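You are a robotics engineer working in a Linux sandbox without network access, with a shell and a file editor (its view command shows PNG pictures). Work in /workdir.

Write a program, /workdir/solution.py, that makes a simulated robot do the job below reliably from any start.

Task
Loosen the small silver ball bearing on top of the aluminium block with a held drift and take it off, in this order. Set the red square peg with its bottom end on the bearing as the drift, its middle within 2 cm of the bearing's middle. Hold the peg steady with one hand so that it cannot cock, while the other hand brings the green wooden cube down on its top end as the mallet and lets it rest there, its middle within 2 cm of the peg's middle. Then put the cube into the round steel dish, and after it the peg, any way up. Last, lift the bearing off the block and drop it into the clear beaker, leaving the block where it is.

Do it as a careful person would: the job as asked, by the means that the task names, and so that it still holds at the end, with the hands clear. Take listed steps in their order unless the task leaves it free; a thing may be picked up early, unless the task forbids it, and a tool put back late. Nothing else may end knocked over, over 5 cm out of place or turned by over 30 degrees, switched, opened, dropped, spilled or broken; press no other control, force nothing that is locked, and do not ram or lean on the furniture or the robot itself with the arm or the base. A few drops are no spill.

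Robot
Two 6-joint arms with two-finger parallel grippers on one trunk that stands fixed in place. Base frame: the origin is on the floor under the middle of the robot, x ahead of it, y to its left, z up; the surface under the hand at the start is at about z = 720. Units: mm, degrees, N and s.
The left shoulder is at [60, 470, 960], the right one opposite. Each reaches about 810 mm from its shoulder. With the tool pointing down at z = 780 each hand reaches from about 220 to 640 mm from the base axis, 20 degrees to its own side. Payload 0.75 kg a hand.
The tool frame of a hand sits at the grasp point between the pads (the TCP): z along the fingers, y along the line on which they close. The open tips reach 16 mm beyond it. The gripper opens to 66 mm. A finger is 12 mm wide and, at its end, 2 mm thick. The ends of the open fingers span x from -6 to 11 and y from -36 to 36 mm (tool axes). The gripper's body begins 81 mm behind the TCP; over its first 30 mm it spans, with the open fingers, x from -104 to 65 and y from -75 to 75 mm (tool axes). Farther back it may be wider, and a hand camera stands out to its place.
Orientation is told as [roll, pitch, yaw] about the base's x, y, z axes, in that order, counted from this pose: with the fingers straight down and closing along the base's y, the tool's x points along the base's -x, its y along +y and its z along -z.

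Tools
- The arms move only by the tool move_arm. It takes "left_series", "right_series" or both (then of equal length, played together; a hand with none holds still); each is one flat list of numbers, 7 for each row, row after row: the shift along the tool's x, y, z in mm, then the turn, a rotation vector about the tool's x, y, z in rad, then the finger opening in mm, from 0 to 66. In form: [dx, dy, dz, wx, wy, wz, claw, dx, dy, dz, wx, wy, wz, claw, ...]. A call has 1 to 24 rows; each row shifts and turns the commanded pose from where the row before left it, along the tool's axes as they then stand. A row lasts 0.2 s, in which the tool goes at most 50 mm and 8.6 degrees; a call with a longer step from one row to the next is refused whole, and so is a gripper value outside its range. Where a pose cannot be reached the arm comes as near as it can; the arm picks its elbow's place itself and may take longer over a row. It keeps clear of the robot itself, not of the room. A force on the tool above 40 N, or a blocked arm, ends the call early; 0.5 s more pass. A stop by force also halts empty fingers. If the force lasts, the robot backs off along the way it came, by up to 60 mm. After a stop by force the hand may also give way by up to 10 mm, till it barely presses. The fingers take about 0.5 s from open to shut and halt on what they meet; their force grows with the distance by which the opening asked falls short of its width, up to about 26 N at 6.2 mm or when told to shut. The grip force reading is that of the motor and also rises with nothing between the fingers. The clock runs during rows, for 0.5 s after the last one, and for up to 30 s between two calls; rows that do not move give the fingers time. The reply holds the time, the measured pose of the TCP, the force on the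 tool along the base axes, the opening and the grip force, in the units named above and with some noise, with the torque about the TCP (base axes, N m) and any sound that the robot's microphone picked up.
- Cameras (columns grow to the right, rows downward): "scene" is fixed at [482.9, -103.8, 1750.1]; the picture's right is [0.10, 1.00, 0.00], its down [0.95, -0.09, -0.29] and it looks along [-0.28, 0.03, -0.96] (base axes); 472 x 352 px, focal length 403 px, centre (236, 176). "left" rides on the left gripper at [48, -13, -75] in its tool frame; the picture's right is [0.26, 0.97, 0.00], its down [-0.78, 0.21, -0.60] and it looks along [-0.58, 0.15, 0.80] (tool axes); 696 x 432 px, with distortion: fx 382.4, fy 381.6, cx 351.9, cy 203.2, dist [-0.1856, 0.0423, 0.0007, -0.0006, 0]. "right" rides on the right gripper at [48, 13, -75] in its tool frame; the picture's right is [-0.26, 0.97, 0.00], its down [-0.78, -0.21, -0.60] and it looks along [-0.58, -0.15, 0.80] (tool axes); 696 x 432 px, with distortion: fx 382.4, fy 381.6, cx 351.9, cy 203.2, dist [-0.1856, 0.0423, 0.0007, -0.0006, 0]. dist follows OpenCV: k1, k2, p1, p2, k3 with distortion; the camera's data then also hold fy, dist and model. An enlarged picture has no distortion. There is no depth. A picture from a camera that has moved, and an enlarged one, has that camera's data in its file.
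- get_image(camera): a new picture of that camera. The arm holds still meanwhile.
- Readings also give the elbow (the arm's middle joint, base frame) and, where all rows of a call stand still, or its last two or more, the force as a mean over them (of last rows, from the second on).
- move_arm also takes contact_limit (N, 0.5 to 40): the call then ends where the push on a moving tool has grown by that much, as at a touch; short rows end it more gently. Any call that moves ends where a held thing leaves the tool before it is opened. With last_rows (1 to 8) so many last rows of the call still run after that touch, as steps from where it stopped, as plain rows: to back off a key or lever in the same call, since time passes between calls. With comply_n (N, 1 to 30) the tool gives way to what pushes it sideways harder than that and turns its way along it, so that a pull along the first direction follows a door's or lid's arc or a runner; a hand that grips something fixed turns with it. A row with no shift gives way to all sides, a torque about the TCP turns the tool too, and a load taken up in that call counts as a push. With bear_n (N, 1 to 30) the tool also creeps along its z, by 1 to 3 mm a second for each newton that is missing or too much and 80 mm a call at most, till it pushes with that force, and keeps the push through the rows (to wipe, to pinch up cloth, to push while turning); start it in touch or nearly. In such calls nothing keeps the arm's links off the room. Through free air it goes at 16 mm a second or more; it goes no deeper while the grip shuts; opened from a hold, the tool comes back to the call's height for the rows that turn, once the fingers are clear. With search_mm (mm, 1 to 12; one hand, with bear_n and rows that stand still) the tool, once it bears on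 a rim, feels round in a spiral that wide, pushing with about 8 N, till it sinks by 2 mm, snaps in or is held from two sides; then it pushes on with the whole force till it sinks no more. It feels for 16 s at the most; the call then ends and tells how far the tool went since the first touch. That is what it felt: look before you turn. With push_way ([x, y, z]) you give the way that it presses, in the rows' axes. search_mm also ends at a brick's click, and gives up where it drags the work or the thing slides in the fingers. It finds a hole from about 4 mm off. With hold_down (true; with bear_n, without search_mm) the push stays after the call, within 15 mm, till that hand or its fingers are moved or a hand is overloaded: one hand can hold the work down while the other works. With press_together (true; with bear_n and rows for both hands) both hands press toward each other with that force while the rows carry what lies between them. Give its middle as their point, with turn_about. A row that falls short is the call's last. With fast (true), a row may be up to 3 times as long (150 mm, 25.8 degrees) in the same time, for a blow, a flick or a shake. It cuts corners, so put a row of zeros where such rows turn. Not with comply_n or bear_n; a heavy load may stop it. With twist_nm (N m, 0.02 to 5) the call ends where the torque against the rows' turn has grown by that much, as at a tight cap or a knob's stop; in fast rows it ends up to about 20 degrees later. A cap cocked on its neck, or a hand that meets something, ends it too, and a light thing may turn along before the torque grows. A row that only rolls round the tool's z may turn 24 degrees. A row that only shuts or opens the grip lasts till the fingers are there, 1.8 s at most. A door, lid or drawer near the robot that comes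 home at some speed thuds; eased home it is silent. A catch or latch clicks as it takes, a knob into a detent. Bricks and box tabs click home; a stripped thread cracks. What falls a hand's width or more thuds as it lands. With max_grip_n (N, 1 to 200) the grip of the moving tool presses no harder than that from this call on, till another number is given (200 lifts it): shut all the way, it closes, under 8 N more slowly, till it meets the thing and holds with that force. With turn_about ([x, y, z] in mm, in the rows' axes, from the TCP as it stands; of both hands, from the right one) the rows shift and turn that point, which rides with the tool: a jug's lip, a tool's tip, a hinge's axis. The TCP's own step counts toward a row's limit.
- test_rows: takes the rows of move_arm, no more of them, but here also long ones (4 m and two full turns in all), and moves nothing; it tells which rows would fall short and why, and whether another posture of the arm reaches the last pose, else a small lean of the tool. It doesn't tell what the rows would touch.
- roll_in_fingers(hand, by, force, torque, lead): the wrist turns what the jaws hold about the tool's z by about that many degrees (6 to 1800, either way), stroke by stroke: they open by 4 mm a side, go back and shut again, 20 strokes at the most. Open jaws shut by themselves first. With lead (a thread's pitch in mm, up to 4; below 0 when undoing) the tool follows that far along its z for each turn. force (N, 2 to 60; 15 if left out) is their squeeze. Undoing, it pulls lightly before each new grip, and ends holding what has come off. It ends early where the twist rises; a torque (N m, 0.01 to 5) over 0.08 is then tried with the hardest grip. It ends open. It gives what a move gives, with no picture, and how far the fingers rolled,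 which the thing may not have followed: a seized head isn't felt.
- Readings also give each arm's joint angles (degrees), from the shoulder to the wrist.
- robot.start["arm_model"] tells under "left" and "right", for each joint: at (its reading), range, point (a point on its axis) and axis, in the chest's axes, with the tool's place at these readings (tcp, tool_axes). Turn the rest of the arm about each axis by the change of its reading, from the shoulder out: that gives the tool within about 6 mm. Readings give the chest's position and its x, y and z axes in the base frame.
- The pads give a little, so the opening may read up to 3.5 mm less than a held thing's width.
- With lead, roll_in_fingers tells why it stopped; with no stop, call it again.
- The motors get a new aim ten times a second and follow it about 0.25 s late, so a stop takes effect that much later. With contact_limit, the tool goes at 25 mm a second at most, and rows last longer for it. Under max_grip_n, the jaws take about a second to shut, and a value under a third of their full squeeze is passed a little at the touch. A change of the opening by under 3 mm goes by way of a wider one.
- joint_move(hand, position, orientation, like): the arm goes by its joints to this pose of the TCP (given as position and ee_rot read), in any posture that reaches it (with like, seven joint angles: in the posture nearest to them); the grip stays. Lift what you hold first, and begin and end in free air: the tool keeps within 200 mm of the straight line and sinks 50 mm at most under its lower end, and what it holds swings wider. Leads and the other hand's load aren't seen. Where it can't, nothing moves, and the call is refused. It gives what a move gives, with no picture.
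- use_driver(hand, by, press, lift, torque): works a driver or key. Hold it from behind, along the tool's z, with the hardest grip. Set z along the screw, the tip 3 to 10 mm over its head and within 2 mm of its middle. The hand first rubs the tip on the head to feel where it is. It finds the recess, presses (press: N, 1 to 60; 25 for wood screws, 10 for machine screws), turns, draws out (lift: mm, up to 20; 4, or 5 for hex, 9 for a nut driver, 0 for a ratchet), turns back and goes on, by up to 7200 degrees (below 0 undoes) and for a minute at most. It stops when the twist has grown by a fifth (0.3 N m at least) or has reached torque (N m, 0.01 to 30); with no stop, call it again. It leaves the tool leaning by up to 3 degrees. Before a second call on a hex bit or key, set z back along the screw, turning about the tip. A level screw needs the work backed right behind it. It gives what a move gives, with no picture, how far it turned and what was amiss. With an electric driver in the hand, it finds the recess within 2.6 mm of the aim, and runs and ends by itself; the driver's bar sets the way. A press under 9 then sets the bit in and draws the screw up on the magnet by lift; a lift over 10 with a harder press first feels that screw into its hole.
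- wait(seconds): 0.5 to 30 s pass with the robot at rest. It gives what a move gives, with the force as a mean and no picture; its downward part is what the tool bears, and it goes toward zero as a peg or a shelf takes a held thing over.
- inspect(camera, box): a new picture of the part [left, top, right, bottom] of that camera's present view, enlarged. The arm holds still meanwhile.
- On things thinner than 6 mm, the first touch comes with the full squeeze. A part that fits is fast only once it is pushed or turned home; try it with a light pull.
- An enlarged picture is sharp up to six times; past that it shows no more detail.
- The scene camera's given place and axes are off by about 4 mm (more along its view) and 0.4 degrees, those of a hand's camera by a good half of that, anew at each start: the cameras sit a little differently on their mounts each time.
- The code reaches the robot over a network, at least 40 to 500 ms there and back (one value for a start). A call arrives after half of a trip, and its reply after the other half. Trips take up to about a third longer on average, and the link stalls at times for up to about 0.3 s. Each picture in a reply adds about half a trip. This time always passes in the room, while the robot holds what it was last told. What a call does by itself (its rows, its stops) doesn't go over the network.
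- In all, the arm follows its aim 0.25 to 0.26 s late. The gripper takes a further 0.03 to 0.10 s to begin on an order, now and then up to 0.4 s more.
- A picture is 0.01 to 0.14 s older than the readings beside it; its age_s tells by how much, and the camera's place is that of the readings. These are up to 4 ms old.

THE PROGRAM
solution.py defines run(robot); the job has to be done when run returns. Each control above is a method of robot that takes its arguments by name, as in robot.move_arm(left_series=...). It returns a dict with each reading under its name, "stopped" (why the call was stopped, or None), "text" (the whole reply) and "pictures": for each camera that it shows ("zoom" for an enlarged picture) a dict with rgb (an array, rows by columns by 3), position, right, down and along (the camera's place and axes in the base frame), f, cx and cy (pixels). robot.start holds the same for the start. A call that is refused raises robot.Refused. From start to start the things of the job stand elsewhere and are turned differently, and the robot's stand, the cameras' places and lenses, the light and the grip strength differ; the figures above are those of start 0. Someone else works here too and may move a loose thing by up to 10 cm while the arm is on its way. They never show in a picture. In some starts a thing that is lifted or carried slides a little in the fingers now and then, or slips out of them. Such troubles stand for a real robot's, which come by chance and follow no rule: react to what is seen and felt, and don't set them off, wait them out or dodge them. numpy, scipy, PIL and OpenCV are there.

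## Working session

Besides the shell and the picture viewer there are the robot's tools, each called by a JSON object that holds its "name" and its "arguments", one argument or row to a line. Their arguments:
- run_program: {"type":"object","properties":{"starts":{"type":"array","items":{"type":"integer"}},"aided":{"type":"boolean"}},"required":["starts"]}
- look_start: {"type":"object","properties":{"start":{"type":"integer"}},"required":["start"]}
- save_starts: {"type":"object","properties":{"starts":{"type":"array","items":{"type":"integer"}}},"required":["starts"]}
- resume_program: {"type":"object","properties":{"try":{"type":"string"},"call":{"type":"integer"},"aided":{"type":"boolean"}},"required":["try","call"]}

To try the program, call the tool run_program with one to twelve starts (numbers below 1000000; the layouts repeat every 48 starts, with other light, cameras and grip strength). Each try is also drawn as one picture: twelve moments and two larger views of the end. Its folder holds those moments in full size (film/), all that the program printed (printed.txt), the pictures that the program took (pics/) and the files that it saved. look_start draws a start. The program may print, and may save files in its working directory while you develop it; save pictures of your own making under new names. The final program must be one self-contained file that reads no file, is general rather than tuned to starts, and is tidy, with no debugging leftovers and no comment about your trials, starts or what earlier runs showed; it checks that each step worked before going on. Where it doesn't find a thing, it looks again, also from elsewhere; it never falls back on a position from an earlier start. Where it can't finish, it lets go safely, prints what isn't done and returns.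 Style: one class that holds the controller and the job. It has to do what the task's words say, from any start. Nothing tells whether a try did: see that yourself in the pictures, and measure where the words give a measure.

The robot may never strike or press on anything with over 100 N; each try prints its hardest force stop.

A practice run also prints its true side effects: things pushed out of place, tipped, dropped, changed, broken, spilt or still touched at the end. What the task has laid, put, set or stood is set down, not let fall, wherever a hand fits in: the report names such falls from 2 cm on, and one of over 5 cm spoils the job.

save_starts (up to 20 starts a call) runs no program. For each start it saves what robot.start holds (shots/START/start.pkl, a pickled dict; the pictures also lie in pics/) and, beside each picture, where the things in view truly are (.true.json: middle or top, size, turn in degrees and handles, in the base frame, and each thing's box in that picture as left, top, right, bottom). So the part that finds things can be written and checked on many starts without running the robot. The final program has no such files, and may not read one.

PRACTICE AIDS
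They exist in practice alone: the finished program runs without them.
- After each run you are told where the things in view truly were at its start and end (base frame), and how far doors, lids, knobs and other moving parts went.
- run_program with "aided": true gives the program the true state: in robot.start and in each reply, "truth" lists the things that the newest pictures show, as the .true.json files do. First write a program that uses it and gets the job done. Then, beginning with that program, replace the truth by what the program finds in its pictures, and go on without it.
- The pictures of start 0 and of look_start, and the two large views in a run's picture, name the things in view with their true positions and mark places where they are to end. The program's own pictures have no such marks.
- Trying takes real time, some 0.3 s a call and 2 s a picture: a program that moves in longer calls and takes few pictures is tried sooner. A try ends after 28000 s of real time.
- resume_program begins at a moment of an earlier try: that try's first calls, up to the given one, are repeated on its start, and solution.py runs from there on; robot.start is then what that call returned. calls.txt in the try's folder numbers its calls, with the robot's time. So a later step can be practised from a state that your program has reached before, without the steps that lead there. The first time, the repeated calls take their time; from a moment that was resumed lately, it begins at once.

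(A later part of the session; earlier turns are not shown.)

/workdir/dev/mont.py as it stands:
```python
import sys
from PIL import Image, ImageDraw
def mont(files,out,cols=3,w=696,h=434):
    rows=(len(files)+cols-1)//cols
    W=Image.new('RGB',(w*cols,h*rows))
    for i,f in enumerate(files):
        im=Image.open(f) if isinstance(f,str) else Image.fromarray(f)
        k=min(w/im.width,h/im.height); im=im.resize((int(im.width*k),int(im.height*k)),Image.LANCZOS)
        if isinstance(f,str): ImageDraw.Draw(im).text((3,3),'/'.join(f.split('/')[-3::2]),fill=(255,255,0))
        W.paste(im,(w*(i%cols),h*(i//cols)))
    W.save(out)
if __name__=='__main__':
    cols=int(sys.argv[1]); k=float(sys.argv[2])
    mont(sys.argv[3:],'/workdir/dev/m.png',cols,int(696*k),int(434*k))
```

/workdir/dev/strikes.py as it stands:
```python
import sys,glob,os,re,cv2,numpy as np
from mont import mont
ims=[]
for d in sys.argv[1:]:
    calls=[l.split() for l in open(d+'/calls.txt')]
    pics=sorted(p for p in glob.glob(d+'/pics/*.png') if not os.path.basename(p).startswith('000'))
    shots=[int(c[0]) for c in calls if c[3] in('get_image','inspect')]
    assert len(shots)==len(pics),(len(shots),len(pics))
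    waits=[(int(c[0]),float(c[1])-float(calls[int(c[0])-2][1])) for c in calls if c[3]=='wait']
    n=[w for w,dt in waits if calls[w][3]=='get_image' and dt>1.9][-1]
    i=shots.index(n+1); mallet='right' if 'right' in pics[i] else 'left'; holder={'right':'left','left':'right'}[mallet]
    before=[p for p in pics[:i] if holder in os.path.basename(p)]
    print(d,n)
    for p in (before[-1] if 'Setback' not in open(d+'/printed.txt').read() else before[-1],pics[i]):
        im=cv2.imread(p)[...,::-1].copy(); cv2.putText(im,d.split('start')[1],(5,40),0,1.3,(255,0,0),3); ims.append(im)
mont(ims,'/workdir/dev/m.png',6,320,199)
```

{"name": "run_program", "arguments": {
  "starts": [33629,33630,33631,33632,33633,33634,33635,33636,33637,33638,33639,33640]
}}

```text
start 33629: the program ran to its end; ended at 482 s after 229 calls; force stops 0; side effects: none; picture: runs/050_start33629/film.png
truly, at the start (base frame, mm): square peg middle [495.0, 217.0, 757.0], turned 139.0 degrees; ball bearing middle [420.0, -50.0, 769.0], turned -90.0 degrees; wooden cube middle [505.0, -218.0, 740.0], turned 9.0 degrees; steel parts dish middle [307.0, -292.0, 741.0], turned -143.0 degrees; lab beaker middle [279.0, 29.0, 767.0], turned 114.0 degrees; aluminium block middle [420.0, -50.0, 743.0], turned -90.0 degrees
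truly, at the end (base frame, mm): square peg middle [285.0, -278.0, 771.0], turned 60.0 degrees; ball bearing middle [275.0, 14.0, 727.0], turned -87.0 degrees; wooden cube middle [328.0, -302.0, 754.0], turned 150.0 degrees; steel parts dish middle [307.0, -292.0, 741.0], turned -143.0 degrees; lab beaker middle [279.0, 29.0, 767.0], turned 114.0 degrees; log book middle [458.0, 810.0, 1060.0], turned -88.0 degrees; video lead middle [616.0, 457.0, 755.0]; computer tower middle [460.0, 812.0, 888.0], turned -90.0 degrees
Setback: the right camera does not see the cube in its place.
The job is done.

start 33630: the program ran to its end; ended at 396 s after 202 calls; force stops 0; side effects: none; picture: runs/050_start33630/film.png
truly, at the start (base frame, mm): square peg middle [465.0, 141.0, 757.0], turned 156.0 degrees; ball bearing middle [470.0, -50.0, 769.0], turned -90.0 degrees; wooden cube middle [561.0, -306.0, 740.0], turned 134.0 degrees; steel parts dish middle [334.0, -272.0, 741.0], turned 67.0 degrees; lab beaker middle [268.0, 55.0, 767.0], turned -119.0 degrees; aluminium block middle [470.0, -50.0, 743.0], turned -90.0 degrees
truly, at the end (base frame, mm): square peg middle [321.0, -249.0, 771.0], turned -151.0 degrees; ball bearing middle [270.0, 60.0, 727.0], turned -70.0 degrees; wooden cube middle [346.0, -292.0, 754.0], turned -150.0 degrees; steel parts dish middle [334.0, -272.0, 741.0], turned 67.0 degrees; lab beaker middle [268.0, 55.0, 767.0], turned -119.0 degrees; log book middle [508.0, 810.0, 1060.0], turned -88.0 degrees; computer tower middle [510.0, 812.0, 888.0], turned -90.0 degrees; video lead middle [666.0, 457.0, 755.0]
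The job is done.

start 33631: the program ran to its end; ended at 443 s after 205 calls; force stops 0; side effects: none; picture: runs/050_start33631/film.png
truly, at the start (base frame, mm): square peg middle [526.0, 50.0, 757.0], turned -62.0 degrees; ball bearing middle [420.0, -50.0, 769.0], turned -90.0 degrees; wooden cube middle [543.0, -253.0, 740.0], turned -111.0 degrees; steel parts dish middle [278.0, -203.0, 741.0], turned 41.0 degrees; lab beaker middle [252.0, 64.0, 767.0], turned -73.0 degrees; aluminium block middle [420.0, -50.0, 743.0], turned -90.0 degrees
truly, at the end (base frame, mm): square peg middle [267.0, -180.0, 771.0], turned -60.0 degrees; ball bearing middle [252.0, 62.0, 727.0], turned -85.0 degrees; wooden cube middle [291.0, -223.0, 754.0], turned -60.0 degrees; steel parts dish middle [278.0, -203.0, 741.0], turned 41.0 degrees; lab beaker middle [252.0, 64.0, 767.0], turned -73.0 degrees; log book middle [458.0, 810.0, 1060.0], turned -88.0 degrees; video lead middle [616.0, 457.0, 755.0]; computer tower middle [460.0, 812.0, 888.0], turned -90.0 degrees
The job is done.

start 33632: the program ran to its end; ended at 584 s after 259 calls; force stops 0; side effects: none; picture: runs/050_start33632/film.png
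truly, at the start (base frame, mm): square peg middle [447.0, 203.0, 757.0], turned 26.0 degrees; ball bearing middle [470.0, 0.0, 769.0], turned -90.0 degrees; wooden cube middle [531.0, -84.0, 740.0], turned -148.0 degrees; steel parts dish middle [304.0, -149.0, 741.0], turned -152.0 degrees; lab beaker middle [303.0, 73.0, 767.0], turned 7.0 degrees; aluminium block middle [470.0, 0.0, 743.0], turned -90.0 degrees
truly, at the end (base frame, mm): square peg middle [319.0, -168.0, 771.0], turned -61.0 degrees; ball bearing middle [295.0, 81.0, 735.0], turned -129.0 degrees; wooden cube middle [292.0, -126.0, 754.0], turned -150.0 degrees; steel parts dish middle [304.0, -149.0, 741.0], turned -152.0 degrees; lab beaker middle [303.0, 73.0, 767.0], turned 7.0 degrees; log book middle [508.0, 860.0, 1060.0], turned -88.0 degrees; video lead middle [666.0, 508.0, 755.0]
The peg has slid to the fingertips; taking it anew.
The job is done.

start 33633: the program ran to its end; ended at 1166 s after 644 calls; force stops 0; side effects: none; picture: runs/050_start33633/film.png
truly, at the start (base frame, mm): square peg middle [613.0, 141.0, 757.0], turned 64.0 degrees; ball bearing middle [520.0, 50.0, 769.0], turned -90.0 degrees; wooden cube middle [572.0, -198.0, 740.0], turned -65.0 degrees; steel parts dish middle [347.0, -144.0, 741.0], turned 73.0 degrees; lab beaker middle [405.0, 164.0, 767.0], turned 135.0 degrees; aluminium block middle [520.0, 50.0, 743.0], turned -90.0 degrees
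truly, at the end (base frame, mm): square peg middle [326.0, -133.0, 771.0], turned 44.0 degrees; ball bearing middle [392.0, 176.0, 727.0], turned -83.0 degrees; wooden cube middle [371.0, -155.0, 754.0], turned 150.0 degrees; steel parts dish middle [347.0, -144.0, 741.0], turned 73.0 degrees; lab beaker middle [405.0, 164.0, 767.0], turned 135.0 degrees
Setback: the right hand cannot bring the cube to the peg.
Setback: the right hand cannot bring the cube to the peg.
Setback: the right hand cannot bring the cube to the peg.
Setback: the right hand cannot bring the cube to the peg.
Setback: the right hand cannot bring the cube to the peg.
Setback: the right hand cannot bring the cube to the peg.
Setback: the right hand cannot bring the cube to the peg.
Setback: the right hand cannot bring the cube to the peg.
Setback: the right hand cannot bring the cube to the peg.
The job is done.

start 33634: the program ran to its end; ended at 422 s after 202 calls; force stops 0; side effects: none; picture: runs/050_start33634/film.png
truly, at the start (base frame, mm): square peg middle [588.0, 153.0, 757.0], turned 2.0 degrees; ball bearing middle [470.0, 0.0, 769.0], turned -90.0 degrees; wooden cube middle [588.0, -252.0, 740.0], turned -81.0 degrees; steel parts dish middle [362.0, -140.0, 741.0], turned -106.0 degrees; lab beaker middle [363.0, 34.0, 767.0], turned -90.0 degrees; computer tower middle [510.0, 862.0, 888.0], turned -90.0 degrees; aluminium block middle [470.0, 0.0, 743.0], turned -90.0 degrees
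truly, at the end (base frame, mm): square peg middle [375.0, -162.0, 771.0], turned 30.0 degrees; ball bearing middle [363.0, 29.0, 727.0], turned -84.0 degrees; wooden cube middle [351.0, -117.0, 754.0], turned 30.0 degrees; steel parts dish middle [362.0, -140.0, 741.0], turned -106.0 degrees; lab beaker middle [363.0, 34.0, 767.0], turned -90.0 degrees; log book middle [508.0, 860.0, 1060.0], turned -88.0 degrees; video lead middle [666.0, 508.0, 755.0]
The job is done.

start 33635: the program ran to its end; ended at 516 s after 266 calls; force stops 0; side effects: none; picture: runs/050_start33635/film.png
truly, at the start (base frame, mm): square peg middle [478.0, 18.0, 757.0], turned 31.0 degrees; ball bearing middle [470.0, -100.0, 769.0], turned -90.0 degrees; wooden cube middle [556.0, -130.0, 740.0], turned 141.0 degrees; steel parts dish middle [294.0, -234.0, 741.0], turned -10.0 degrees; lab beaker middle [302.0, 164.0, 767.0], turned -61.0 degrees; aluminium block middle [470.0, -100.0, 743.0], turned -90.0 degrees
truly, at the end (base frame, mm): square peg middle [282.0, -210.0, 771.0], turned 30.0 degrees; ball bearing middle [307.0, 175.0, 727.0], turned -132.0 degrees; wooden cube middle [308.0, -252.0, 754.0], turned -150.0 degrees; steel parts dish middle [294.0, -234.0, 741.0], turned -10.0 degrees; lab beaker middle [302.0, 164.0, 767.0], turned -61.0 degrees; log book middle [508.0, 760.0, 1060.0], turned -88.0 degrees; computer tower middle [510.0, 762.0, 888.0], turned -90.0 degrees; video lead middle [666.0, 408.0, 755.0]
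Setback: the cube is not where it was.
The job is done.

start 33636: the program ran to its end; ended at 413 s after 202 calls; force stops 0; side effects: none; picture: runs/050_start33636/film.png
truly, at the start (base frame, mm): square peg middle [417.0, 69.0, 757.0], turned -8.0 degrees; ball bearing middle [420.0, -50.0, 769.0], turned -90.0 degrees; wooden cube middle [526.0, -106.0, 740.0], turned 36.0 degrees; steel parts dish middle [308.0, -290.0, 741.0], turned 61.0 degrees; lab beaker middle [258.0, 66.0, 767.0], turned -121.0 degrees; aluminium block middle [420.0, -50.0, 743.0], turned -90.0 degrees; computer mouse middle [720.0, -140.0, 739.0], turned -98.0 degrees
truly, at the end (base frame, mm): square peg middle [294.0, -266.0, 771.0], turned 30.0 degrees; ball bearing middle [255.0, 63.0, 727.0], turned -86.0 degrees; wooden cube middle [319.0, -309.0, 754.0], turned 119.0 degrees; steel parts dish middle [308.0, -290.0, 741.0], turned 61.0 degrees; lab beaker middle [258.0, 66.0, 767.0], turned -121.0 degrees; log book middle [458.0, 810.0, 1060.0], turned -88.0 degrees; video lead middle [616.0, 458.0, 755.0]; computer tower middle [460.0, 812.0, 888.0], turned -90.0 degrees
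The job is done.

start 33637: the program ran to its end; ended at 371 s after 198 calls; force stops 0; side effects: none; picture: runs/050_start33637/film.png
truly, at the start (base frame, mm): square peg middle [358.0, 83.0, 757.0], turned 26.0 degrees; ball bearing middle [470.0, 0.0, 769.0], turned -90.0 degrees; wooden cube middle [564.0, -222.0, 740.0], turned -34.0 degrees; steel parts dish middle [304.0, -237.0, 741.0], turned 41.0 degrees; lab beaker middle [405.0, 167.0, 767.0], turned 133.0 degrees; aluminium block middle [470.0, 0.0, 743.0], turned -90.0 degrees
truly, at the end (base frame, mm): square peg middle [317.0, -259.0, 771.0], turned 29.0 degrees; wooden cube middle [292.0, -216.0, 754.0], turned 120.0 degrees; steel parts dish middle [304.0, -237.0, 741.0], turned 41.0 degrees; lab beaker middle [405.0, 167.0, 767.0], turned 133.0 degrees; log book middle [508.0, 860.0, 1060.0], turned -88.0 degrees; video lead middle [666.0, 508.0, 755.0]
The job is done.

start 33638: the program ran to its end; ended at 449 s after 202 calls; force stops 0; side effects: none; picture: runs/050_start33638/film.png
truly, at the start (base frame, mm): square peg middle [373.0, 168.0, 757.0], turned 59.0 degrees; ball bearing middle [420.0, -50.0, 769.0], turned -90.0 degrees; wooden cube middle [459.0, -361.0, 740.0], turned -180.0 degrees; steel parts dish middle [306.0, -328.0, 741.0], turned 148.0 degrees; lab beaker middle [307.0, 7.0, 767.0], turned -68.0 degrees; aluminium block middle [420.0, -50.0, 743.0], turned -90.0 degrees
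truly, at the end (base frame, mm): square peg middle [284.0, -313.0, 771.0], turned -121.0 degrees; ball bearing middle [305.0, 2.0, 727.0], turned -86.0 degrees; wooden cube middle [327.0, -339.0, 754.0], turned -121.0 degrees; steel parts dish middle [306.0, -328.0, 741.0], turned 148.0 degrees; lab beaker middle [307.0, 7.0, 767.0], turned -68.0 degrees; log book middle [458.0, 810.0, 1060.0], turned -88.0 degrees; video lead middle [616.0, 457.0, 755.0]; computer tower middle [460.0, 812.0, 888.0], turned -90.0 degrees
The job is done.

start 33639: the program ran to its end; ended at 461 s after 206 calls; force stops 0; side effects: none; picture: runs/050_start33639/film.png
truly, at the start (base frame, mm): square peg middle [355.0, 71.0, 757.0], turned 77.0 degrees; ball bearing middle [470.0, 0.0, 769.0], turned -90.0 degrees; wooden cube middle [550.0, -226.0, 740.0], turned 1.0 degrees; steel parts dish middle [302.0, -128.0, 741.0], turned -179.0 degrees; lab beaker middle [273.0, 123.0, 767.0], turned 142.0 degrees; aluminium block middle [470.0, 0.0, 743.0], turned -90.0 degrees
truly, at the end (base frame, mm): square peg middle [315.0, -151.0, 771.0], turned 120.0 degrees; ball bearing middle [265.0, 129.0, 735.0], turned -130.0 degrees; wooden cube middle [291.0, -107.0, 754.0], turned 30.0 degrees; steel parts dish middle [302.0, -128.0, 741.0], turned -179.0 degrees; lab beaker middle [273.0, 123.0, 767.0], turned 142.0 degrees; log book middle [508.0, 860.0, 1060.0], turned -88.0 degrees; video lead middle [666.0, 507.0, 755.0]
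The job is done.

start 33640: the program ran to its end; ended at 416 s after 196 calls; force stops 0; side effects: none; picture: runs/050_start33640/film.png
truly, at the start (base frame, mm): square peg middle [436.0, 259.0, 757.0], turned 139.0 degrees; ball bearing middle [470.0, 0.0, 769.0], turned -90.0 degrees; wooden cube middle [508.0, -307.0, 740.0], turned -11.0 degrees; steel parts dish middle [309.0, -127.0, 741.0], turned 49.0 degrees; lab beaker middle [323.0, 42.0, 767.0], turned 102.0 degrees; aluminium block middle [470.0, 0.0, 743.0], turned -90.0 degrees
truly, at the end (base frame, mm): square peg middle [287.0, -113.0, 771.0], turned 60.0 degrees; ball bearing middle [320.0, 47.0, 727.0], turned -174.0 degrees; wooden cube middle [331.0, -138.0, 754.0], turned -120.0 degrees; steel parts dish middle [309.0, -127.0, 741.0], turned 49.0 degrees; lab beaker middle [323.0, 42.0, 767.0], turned 102.0 degrees; log book middle [508.0, 860.0, 1060.0], turned -88.0 degrees; video lead middle [666.0, 508.0, 755.0]
The job is done.
```

```bash
cd /workdir; cmp job.py solution.py && echo same; ls runs | tail -30; python3 dev/strikes.py runs/050_*; ls runs/050_start33637/pics | tail
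```

```text
same
037_start28823
037_start28824
037_start28825
037_start28826
037_start28827
037_start28828
038_start28817
039_start28818
040_start28819
041_start28820
042_start28821
043_start28822
044_start28823
045_start28824
046_start28825
047_start28826
048_start28827
049_start28828
050_start33629
050_start33630
050_start33631
050_start33632
050_start33633
050_start33634
050_start33635
050_start33636
050_start33637
050_start33638
050_start33639
050_start33640
runs/050_start33629 109
runs/050_start33630 86
runs/050_start33631 95
runs/050_start33632 146
runs/050_start33633 533
runs/050_start33634 95
runs/050_start33635 135
runs/050_start33636 94
runs/050_start33637 92
runs/050_start33638 85
runs/050_start33639 97
runs/050_start33640 87
225_zoom.json
225_zoom.png
226_zoom.json
226_zoom.png
227_zoom.json
227_zoom.png
228_left.json
228_left.png
229_right.json
229_right.png
```

```bash
cd /workdir; sed -n 1,420p job.py
```

```text
"""Loosen a bearing with a held peg and a cube, then clear all three away.

Lengths are in mm, angles in degrees, and poses are 4 x 4 matrices. The things
are found by fitting their outlines to the pictures. One Kalman filter takes in
every fit and keeps the poses of the things together with the errors of the
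joint readings and of the cameras' mounts. Grasps, goals and routes are chosen
from many candidates, by reach and by clearance.
"""
import itertools
from contextlib import contextmanager
from types import SimpleNamespace

import cv2
import numpy as np
from scipy.spatial.distance import cdist
from scipy.spatial.transform import Rotation

# The things, in the order in which they are best recognised.
SIZE = {
    'cube': np.array([40., 40., 40.]),
    'peg': np.array([24., 24., 75.]),
    'dish': np.array([148., 148., 42.]),
    'block': np.array([62., 50., 46.]),
    'bearing': np.array([22., 22., 7.]),
    'beaker': np.array([71., 71., 95.]),
}
BOXES = ('cube', 'peg', 'block')
APPARENT = {'cube': 0.975, 'peg': 0.987, 'block': 0.992, 'bearing': 0.98}   # size in pictures
WALL = {'dish': (60., 75.), 'beaker': (32., 40.)}   # inner and outer radius
FLOOR = {'dish': 14., 'beaker': 4.}                 # height of the floor inside
TABLE = 720.
UP = np.array([0., 0., 1.])

# Boxes that the arms keep out of, by their low and high corners.
PLINTH = np.array([[-400., -700., 0.], [180., 700., 830.]])
MONITOR = np.array([[760., -900., 0.], [1200., 900., 1300.]])
TOWER = np.array([[200., 630., 0.], [900., 1000., 1070.]])
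DESK_CLUTTER = np.array([[580., -900., 0.], [1200., 900., 760.]])

# The arms and grippers.
HANDS = ('left', 'right')
OTHER = {'left': 'right', 'right': 'left'}
SIDE = {'left': -1, 'right': 1}
UPPER_ARM, UPPER_ARM_BEND, FOREARM, WRIST = 305.94, 11.31, 300., 199.8
JOINT_RANGE = np.array([[-175, -104, 2, -175, -105, -175],
                        [175, 70, 178, 175, 126, 175]])
TOOL_DOWN = np.diag([-1., 1., -1.])
WIDE_OPEN = 66.
PINCH = np.array([3., 0., 13.])     # where the pads bear, in the tool frame
TIP_X, TIP_Z = (-1.7, 7.9), 17.06   # the edge of a fingertip
OPENING = {'cube': (52., 66.), 'peg': (36., 56.), 'bearing': (30., 38.)}    # least and best

# How far the readings of an arm may be off: shifts and turns, or joint by joint.
ARM_ERRORS = {'base': [4, 1.5, 2, 0.1, 0.1, 0.3], 'joints': [0.6, 0.5, 0.5, 1.8, 1.8, 2.8],
              'flex': [1, 1, 1, 0.3, 0.3, 0.3], 'mount': [2, 2, 3.5, 0.35, 0.35, 0.35]}

# Kinds of edge in a picture; a faint one helps a fit, but need not show.
RED, GREEN, DARK, BRIGHT, PLAIN, FAINT, LINE = range(7)
FAIR_FIT = {'dish': 0.38, 'beaker': 0.42, 'fingers': 0.5, 'bearing': 0.5, **dict.fromkeys(BOXES, 0.5)}
GOOD_FIT, SURE_FIT = 0.6, 0.75
STILL = [0.2, 0.2, 0, 0, 0, 0.2]    # how far a thing at rest may stray between two looks


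# ------------------------------------------------------------------ geometry

def unit(v):
    return v / np.maximum(np.linalg.norm(v, axis=-1, keepdims=True), 1e-9)


def turn(axis, degrees):
    """Rotation matrices about x, y or z (axis 0, 1 or 2)."""
    a = np.radians(degrees)
    i, j = (axis + 1) % 3, (axis + 2) % 3
    R = np.zeros(np.shape(a) + (3, 3))
    R[..., axis, axis] = 1
    R[..., i, i] = R[..., j, j] = np.cos(a)
    R[..., j, i], R[..., i, j] = np.sin(a), -np.sin(a)
    return R


def pose(p, R=np.eye(3)):
    T = np.zeros(np.broadcast_shapes(np.shape(p)[:-1], R.shape[:-2]) + (4, 4))
    T[..., :3, :3], T[..., :3, 3], T[..., 3, 3] = R, p, 1
    return T


def inverse(T):
    return np.linalg.inv(T)


def apply(T, points):
    return points @ np.swapaxes(T[..., :3, :3], -1, -2) + T[..., None, :3, 3]


def shifted(T, shift):
    return pose(T[..., :3, 3] + shift, T[..., :3, :3])


def nudge(T, v):
    """T shifted by v[:3] and turned about its own origin by v[3:]."""
    R = Rotation.from_rotvec(v[3:], degrees=True).as_matrix()
    return pose(T[:3, 3] + v[:3], R @ T[:3, :3])


def difference(A, B):
    """The nudge that takes pose B to pose A."""
    R = Rotation.from_matrix(A[..., :3, :3] @ np.swapaxes(B[..., :3, :3], -1, -2))
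    return np.concatenate([A[..., :3, 3] - B[..., :3, 3], R.as_rotvec(degrees=True)], -1)


def apart(A, B):
    """The distance and the angle between poses."""
    d = difference(A, B)
    return np.linalg.norm(d[..., :3], axis=-1), np.linalg.norm(d[..., 3:], axis=-1)


def box_distance(points, low, high):
    d = np.maximum(low - points, points - high)
    return np.linalg.norm(np.maximum(d, 0), axis=-1) + np.minimum(d.max(-1), 0)


def shortfall(value, least, good):
    """A cost: 0 from good upwards, 1 at least, infinite below or for NaN."""
    return np.where(value >= least, np.maximum((good - value) / (good - least), 0) ** 2, np.inf)


def half_height(name, R):
    return np.abs(R[..., 2, :]) @ SIZE[name] / 2


def lies(name, R):
    """Whether this is the peg on its side."""
    return name == 'peg' and abs(R[2, 2]) < 0.7


def levelled(name, R):
    """The orientation nearest to R in which the thing can rest."""
    if lies(name, R):
        return turn(2, np.degrees(np.arctan2(R[1, 2], R[0, 2]))) @ turn(1, 90)
    if name == 'bearing':
        return turn(0, 180 * (R[2, 2] < 0))
    x = R[:, 1 if abs(R[2, 0]) > 0.7 else 0]
    return turn(2, np.degrees(np.arctan2(x[1], x[0])))


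def resting_orientations(name, step):
    """The different ways in which a thing can rest, about step degrees apart."""
    if name == 'bearing':
        return turn(0, np.array([0, 180]))
    upright = turn(2, np.arange(0, {'cube': 90, 'peg': 90, 'block': 180}.get(name, 1), step))
    if name != 'peg':
        return upright
    return np.concatenate([upright, turn(2, np.arange(0, 180, step)) @ turn(1, 90)])


# ------------------------------------------------------------------ the arms

def shoulder(hand):
    return np.array([60., -470. * SIDE[hand], 960.])


def arm_chain(hand, q):
    """The tool's pose, the elbow and the wrist for joint angles q."""
    s = SIDE[hand]
    waist = turn(2, s * q[..., 0])
    elbow = shoulder(hand) + UPPER_ARM * (waist @ turn(1, q[..., 1] + UPPER_ARM_BEND))[..., 2]
    forearm = waist @ turn(1, q[..., 1] + q[..., 2])
    wrist = elbow + FOREARM * forearm[..., 2]
    R = forearm @ turn(2, s * q[..., 3]) @ turn(1, q[..., 4]) @ turn(2, s * q[..., 5])
    return pose(wrist + WRIST * R[..., 2], R), elbow, wrist


def arm_joints(hand, T):
    """Joint angles for tool poses, elbow up and wrist bent down; NaN out of reach."""
    s = SIDE[hand]
    x, y, z = np.moveaxis(T[..., :3, 3] - WRIST * T[..., :3, 2] - shoulder(hand), -1, 0)
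    cos = (x * x + y * y + z * z - UPPER_ARM ** 2 - FOREARM ** 2) / (2 * UPPER_ARM * FOREARM)
    bend = np.arccos(np.where(np.abs(cos) <= 1, cos, np.nan))
    lean = (np.arctan2(np.hypot(x, y), z)
            - np.arctan2(FOREARM * np.sin(bend), UPPER_ARM + FOREARM * cos))
    waist, lean, bend = np.degrees([np.arctan2(y, x), lean, bend])
    M = np.swapaxes(turn(2, waist) @ turn(1, lean + bend), -1, -2) @ T[..., :3, :3]
    twist, flex, roll = np.degrees([np.arctan2(M[..., 1, 2], M[..., 0, 2]),
                                    np.arccos(np.clip(M[..., 2, 2], -1, 1)),
                                    np.arctan2(M[..., 2, 1], -M[..., 2, 0])])
    return np.stack([s * waist, lean - UPPER_ARM_BEND, bend + UPPER_ARM_BEND,
                     s * twist, flex, s * roll], -1)


def strain(q):
    """The cost of a posture near a joint's end, a stretched elbow or a straight wrist."""
    room = np.minimum(q - JOINT_RANGE[0], JOINT_RANGE[1] - q).min(-1)
    return (shortfall(room, 6, 22) + 2 * shortfall(q[..., 2], 40, 62)
            + 2 * shortfall(q[..., 4], 16, 36) + shortfall(-np.abs(q[..., 3]), -135, -60))


def joint_lag(hand, q):
    """How far each joint sags under the arm's weight, and its band of friction."""
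    tool, elbow, wrist = arm_chain(hand, q)
    outward = turn(2, SIDE[hand] * q[0])[:, 0] / 1000
    upper, fore, tip = np.diff([shoulder(hand), elbow, wrist, tool[:3, 3]], axis=0) @ outward
    sag = np.array([0, 3.85 * upper + 2.6 * fore + 0.4 * tip, 1.15 * fore + 0.4 * tip,
                    0, 0.5 * tip, 0])
    return sag, np.array([0.15, 0.25 + 0.62 * abs(sag[1]), 0.45, 0.2, 0.22, 0.19])


def lookout(hand, y=470):
    """A tool pose high at the hand's own side, its camera facing the middle of the table."""
    return pose([330, -y * SIDE[hand], 1040], turn(2, 70 * SIDE[hand]) @ turn(1, -y / 30) @ TOOL_DOWN)


def backed_off(T):
    """The pose from which a grasp at T is approached."""
    return T @ pose([6, 0, -48])


def finger_spheres(opening):
    """Spheres (x, y, z, radius) that fill the two fingers, in the tool frame."""
    spheres = []
    for back in (2, 6, 11, 17, 24, 33, 43, 55, 68):
        thick = 3 + 0.3 * back
        y = opening / 2 + 0.095 * back + thick / 2
        low, high = TIP_X[0] - 0.35 * back, TIP_X[1] + 0.21 * back
        for x, s in itertools.product(np.linspace(low + thick / 2, high - thick / 2, 3), (-1, 1)):
            spheres.append([x, s * y, TIP_Z - back, 0.6 * thick])
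    return np.array(spheres)


def body_spheres(hand):
    """Spheres that fill the gripper's rail, camera, bracket and wrist."""
    rail = [[x, y, -84, 17] for x in (-8, 15) for y in (-62, -37, -12, 12, 37, 62)]
    camera = [[55, 13 * SIDE[hand], -80, 15], [35, 6 * SIDE[hand], -83, 9]]
    bracket = [[-50, 0, -120, 16], [-75, 0, -117, 28], [-97, 0, -110, 27]]
    wrist = [[-8, 0, -115, 34], [0, 0, -160, 40], [0, 0, -200, 34]]
    return np.array(rail + camera + bracket + wrist, float)


def load_spheres(name, grip):
    """Spheres that line a thing whose pose in the tool frame is grip."""
    spans = [np.linspace(-1, 1, int(size // 16) + 2) * (size / 2 - 3) for size in SIZE[name]]
    centres = apply(grip, np.array(list(itertools.product(*spans))))
    return np.column_stack([centres, np.full(len(centres), 4.)])


# ---------------------------------------------------------- edges in pictures

def ring_outline(radius, z, count, kind):
    out = turn(2, np.arange(count) * 360 / count)
    return out[..., 0] * radius + z * UP, out[..., 1], out[..., 0], np.full(count, kind)


def straight_outline(start, along, steps, normal, kind):
    n = len(steps)
    return (start + np.outer(steps, along), np.tile(along, (n, 1)),
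            np.tile(normal, (n, 1)), np.full(n, kind))


def box_outline(name, eye):
    """The silhouette and the creases of a box with slightly rounded edges."""
    rounding, axes, parts = 1.4, np.eye(3), []
    half = SIZE[name] / 2 - rounding
    for a, s, t in itertools.product(range(3), (-1, 1), (-1, 1)):
        first, second = s * axes[a - 1], t * axes[a - 2]
        middle = half * (first + second)
        sight = unit((eye - middle) * (1 - axes[a]))
        facing = sight @ first, sight @ second
        if min(facing) > 0.2:
            normal, kind = unit(first + second), FAINT
        elif min(facing) <= 0 < max(facing):
            normal = (facing[1] * first - facing[0] * second) * np.sign(facing[1] - facing[0])
            kind = {'peg': RED, 'cube': GREEN, 'block': PLAIN}[name]
        else:
            continue
        if name == 'block' and a != 2:
            kind = PLAIN if middle[2] > 0 else FAINT    # its sides mirror the table
        steps = np.linspace(-1, 1, max(6, int(half[a] / 2.5))) * (half[a] - 1.5)
        parts.append(straight_outline(middle + rounding * normal, axes[a], steps, normal, kind))
    return parts


def finger_outline(opening):
    """The edges of the fingers that their own hand's camera sees."""
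    parts = []
    for s in (-1, 1):
        far = np.array([TIP_X[0], s * opening / 2, TIP_Z])
        near = np.array([TIP_X[1], s * (opening / 2 + 3), TIP_Z])
        parts += [
            straight_outline(far, [-0.352, s * 0.095, -1], np.linspace(3, 45, 15), [-1, -s, 0], DARK),
            straight_outline(far, [1, 0, 0], np.linspace(1.5, 8, 8), UP, DARK),
            straight_outline(near, [0.211, s * 0.399, -1], np.linspace(3, 33, 12), [1, s, 0], DARK)]
    return parts


def outline(name, eye, opening):
    """Points on the edges seen from eye, with their directions, outward normals and kinds."""
    if name in BOXES:
        parts = box_outline(name, eye)
    elif name == 'bearing':
        bore = [ring_outline(3.9, 3.5, 20, DARK)] if eye[2] > 0 else []     # it shows from one side only
        parts = bore + [ring_outline(10.9, 3.3 * np.sign(eye[2]), 24, PLAIN)]
    elif name == 'dish':
        parts = [ring_outline(74, 20, 48, DARK), ring_outline(63.5, -10, 32, BRIGHT)]
    elif name == 'beaker':
        parts = [ring_outline(34.2, 46.5, 48, LINE), ring_outline(26.6, -46, 16, LINE)]
    else:
        parts = finger_outline(opening)
    points, *rest = [np.concatenate(column) for column in zip(*parts)]
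    return [points * APPARENT.get(name, 1), *rest]


def project(view, points):
    """The pixels of points given in the camera's frame."""
    xy = points[..., :2] / np.maximum(points[..., 2:], 1)
    r2 = np.minimum(np.sum(xy ** 2, -1, keepdims=True), 4)
    k1, k2, p1, p2, _ = view.dist
    tangential = np.array([p2, p1])
    xy = xy * (1 + k1 * r2 + k2 * r2 ** 2 + 2 * (xy @ tangential)[..., None]) + r2 * tangential
    return xy * view.focal + view.centre


def in_picture(view, points):
    pixels = project(view, points)
    return (points[..., 2] > 20) & np.all((pixels > 4) & (pixels < view.size - 5), -1)


def balanced(view):
    """The picture's colours relative to those of the white table."""
    if 'balanced' not in view.cache:
        rgb = view.rgb.astype(np.float32)
        grey = rgb.mean(2)
        white = np.median(rgb[grey >= np.percentile(grey, 75)], axis=0)
        view.cache['balanced'] = rgb / np.maximum(white, 110)
    return view.cache['balanced']


def colours(view, points, blur):
    """The balanced colours at points given in the camera's frame."""
    x, y = np.clip(project(view, points), 0, view.size - 1).astype(int).T
    return cv2.GaussianBlur(balanced(view), (0, 0), blur)[y, x]


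def plausible(view, name, T):
    """Whether the colour fits a thing at T from the camera: metal is bright, and the block bluish."""
    points = apply(T, ring_outline(SIZE[name][1] / 3, SIZE[name][2] / 2, 12, PLAIN)[0])
    red, _, blue = np.median(colours(view, points, 1), axis=0)
    return {'block': red > 0.55 and blue - red > 0.04, 'bearing': red > 0.5}.get(name, True)


def slopes(view, blur):
    """Gradients of brightness, blue, red and green, and the curvature of brightness."""
    blur = round(blur * 4) / 4
    if blur not in view.cache:
        r, g, b = cv2.split(balanced(view))
        grey = (r + g + b) / 3
        channels = np.dstack([grey, 2 * (b - r), 1.5 * (r - grey), 1.9 * (g - grey) / (grey + 0.3)])
        gy, gx = np.gradient(2.5 * blur * cv2.GaussianBlur(channels, (0, 0), blur), axis=(0, 1))
        xy, xx = np.gradient(blur * gx[..., 0])
        view.cache[blur] = gx, gy, np.dstack([xx, xy, np.gradient(blur * gy[..., 0], axis=0)])
    return view.cache[blur]


def edge_strength(gx, gy, curvature, nx, ny, kind):
    """How strongly the picture shows an edge of that kind with the outward normal (nx, ny)."""
    if kind == LINE:
        xx, xy, yy = np.moveaxis(curvature, -1, 0)
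        across = nx * nx * xx + 2 * nx * ny * xy + ny * ny * yy
        along = xx + yy - across
    else:
        channels = {RED: [2], GREEN: [3], DARK: [0], BRIGHT: [0]}.get(kind, [0, 1])
        outward = [nx * gx[..., c] + ny * gy[..., c] for c in channels]
        sideways = [ny * gx[..., c] - nx * gy[..., c] for c in channels]
        if kind in (PLAIN, FAINT):
            across, along = np.hypot(*outward), np.hypot(*sideways)
        else:
            across, along = outward[0] * (1 if kind == DARK else -1), sideways[0]
    return np.maximum(across - 0.7 * np.abs(along), 0)


def sweep(view, edges, reach, count):
    """The best scores and shifts, within reach pixels, of an outline laid over the picture."""
    blur = round(float(np.clip(0.8 * edges.scale, 0.75, 3)) * 2) / 2
    total = np.zeros((2 * reach + 1, 2 * reach + 1), np.float32)
    sectors = np.round(np.arctan2(*edges.normals.T[::-1]) * 8 / np.pi).astype(int) % 16
    counted = edges.kinds != FAINT
    for (x, y), sector, kind in zip(np.round(edges.pixels[counted]).astype(int),
                                    sectors[counted], edges.kinds[counted]):
        key = blur, kind, sector % 8 if kind in (PLAIN, LINE) else sector
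        if key not in view.cache:
            nx, ny = turn(2, sector * 22.5)[:2, 0].tolist()
            strength = edge_strength(*slopes(view, blur), nx, ny, kind)
            view.cache[key] = strength / (strength + 0.12)
        top, left = max(y - reach, 0), max(x - reach, 0)
        patch = view.cache[key][top:y + reach + 1, left:x + reach + 1]
        top, left = top - y + reach, left - x + reach
        total[top:top + patch.shape[0], left:left + patch.shape[1]] += patch
    peaks = np.argwhere(total == cv2.dilate(total, np.ones((7, 7), np.uint8)))
    peaks = peaks[np.argsort(-total[tuple(peaks.T)])[:count]]
    return [(total[tuple(p)] / (counted.sum() + 4), p[::-1] - reach) for p in peaks]


def nearest_edges(view, edges, reach):
    """For each outline point, the offset along its normal to an edge, and that edge's clarity."""
    steps = np.arange(-reach, reach + 0.1, 0.5)
    grid = (edges.pixels[:, None] + steps[:, None] * edges.normals[:, None]).astype(np.float32)
    strength = np.zeros(grid.shape[:2])
    for kind in np.unique(edges.kinds):
        rows = edges.kinds == kind
        blur = np.clip(edges.scale, 0.75, 3) if kind == LINE else 1
        samples = [cv2.remap(image, grid[rows], None, cv2.INTER_LINEAR) for image in slopes(view, blur)]
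        strength[rows] = edge_strength(*samples, *edges.normals[rows].T[..., None], kind)
    peak = np.zeros(strength.shape)
    a, b, c = strength[:, :-2], strength[:, 1:-1], strength[:, 2:]
    peak[:, 1:-1] = b * ((b >= a) & (b >= c))
    k = np.clip((peak * np.exp(-0.5 * (steps / reach) ** 2)).argmax(1), 1, len(steps) - 2)
    a, b, c = (strength[np.arange(len(k)), k + i] for i in (-1, 0, 1))
    offsets = steps[k] + np.clip(0.25 * (a - c) / np.minimum(a - 2 * b + c, -1e-6), -0.5, 0.5)
    best = peak[np.arange(len(k)), k]
    return offsets, best ** 2 / (best ** 2 + 0.04 ** 2)
```

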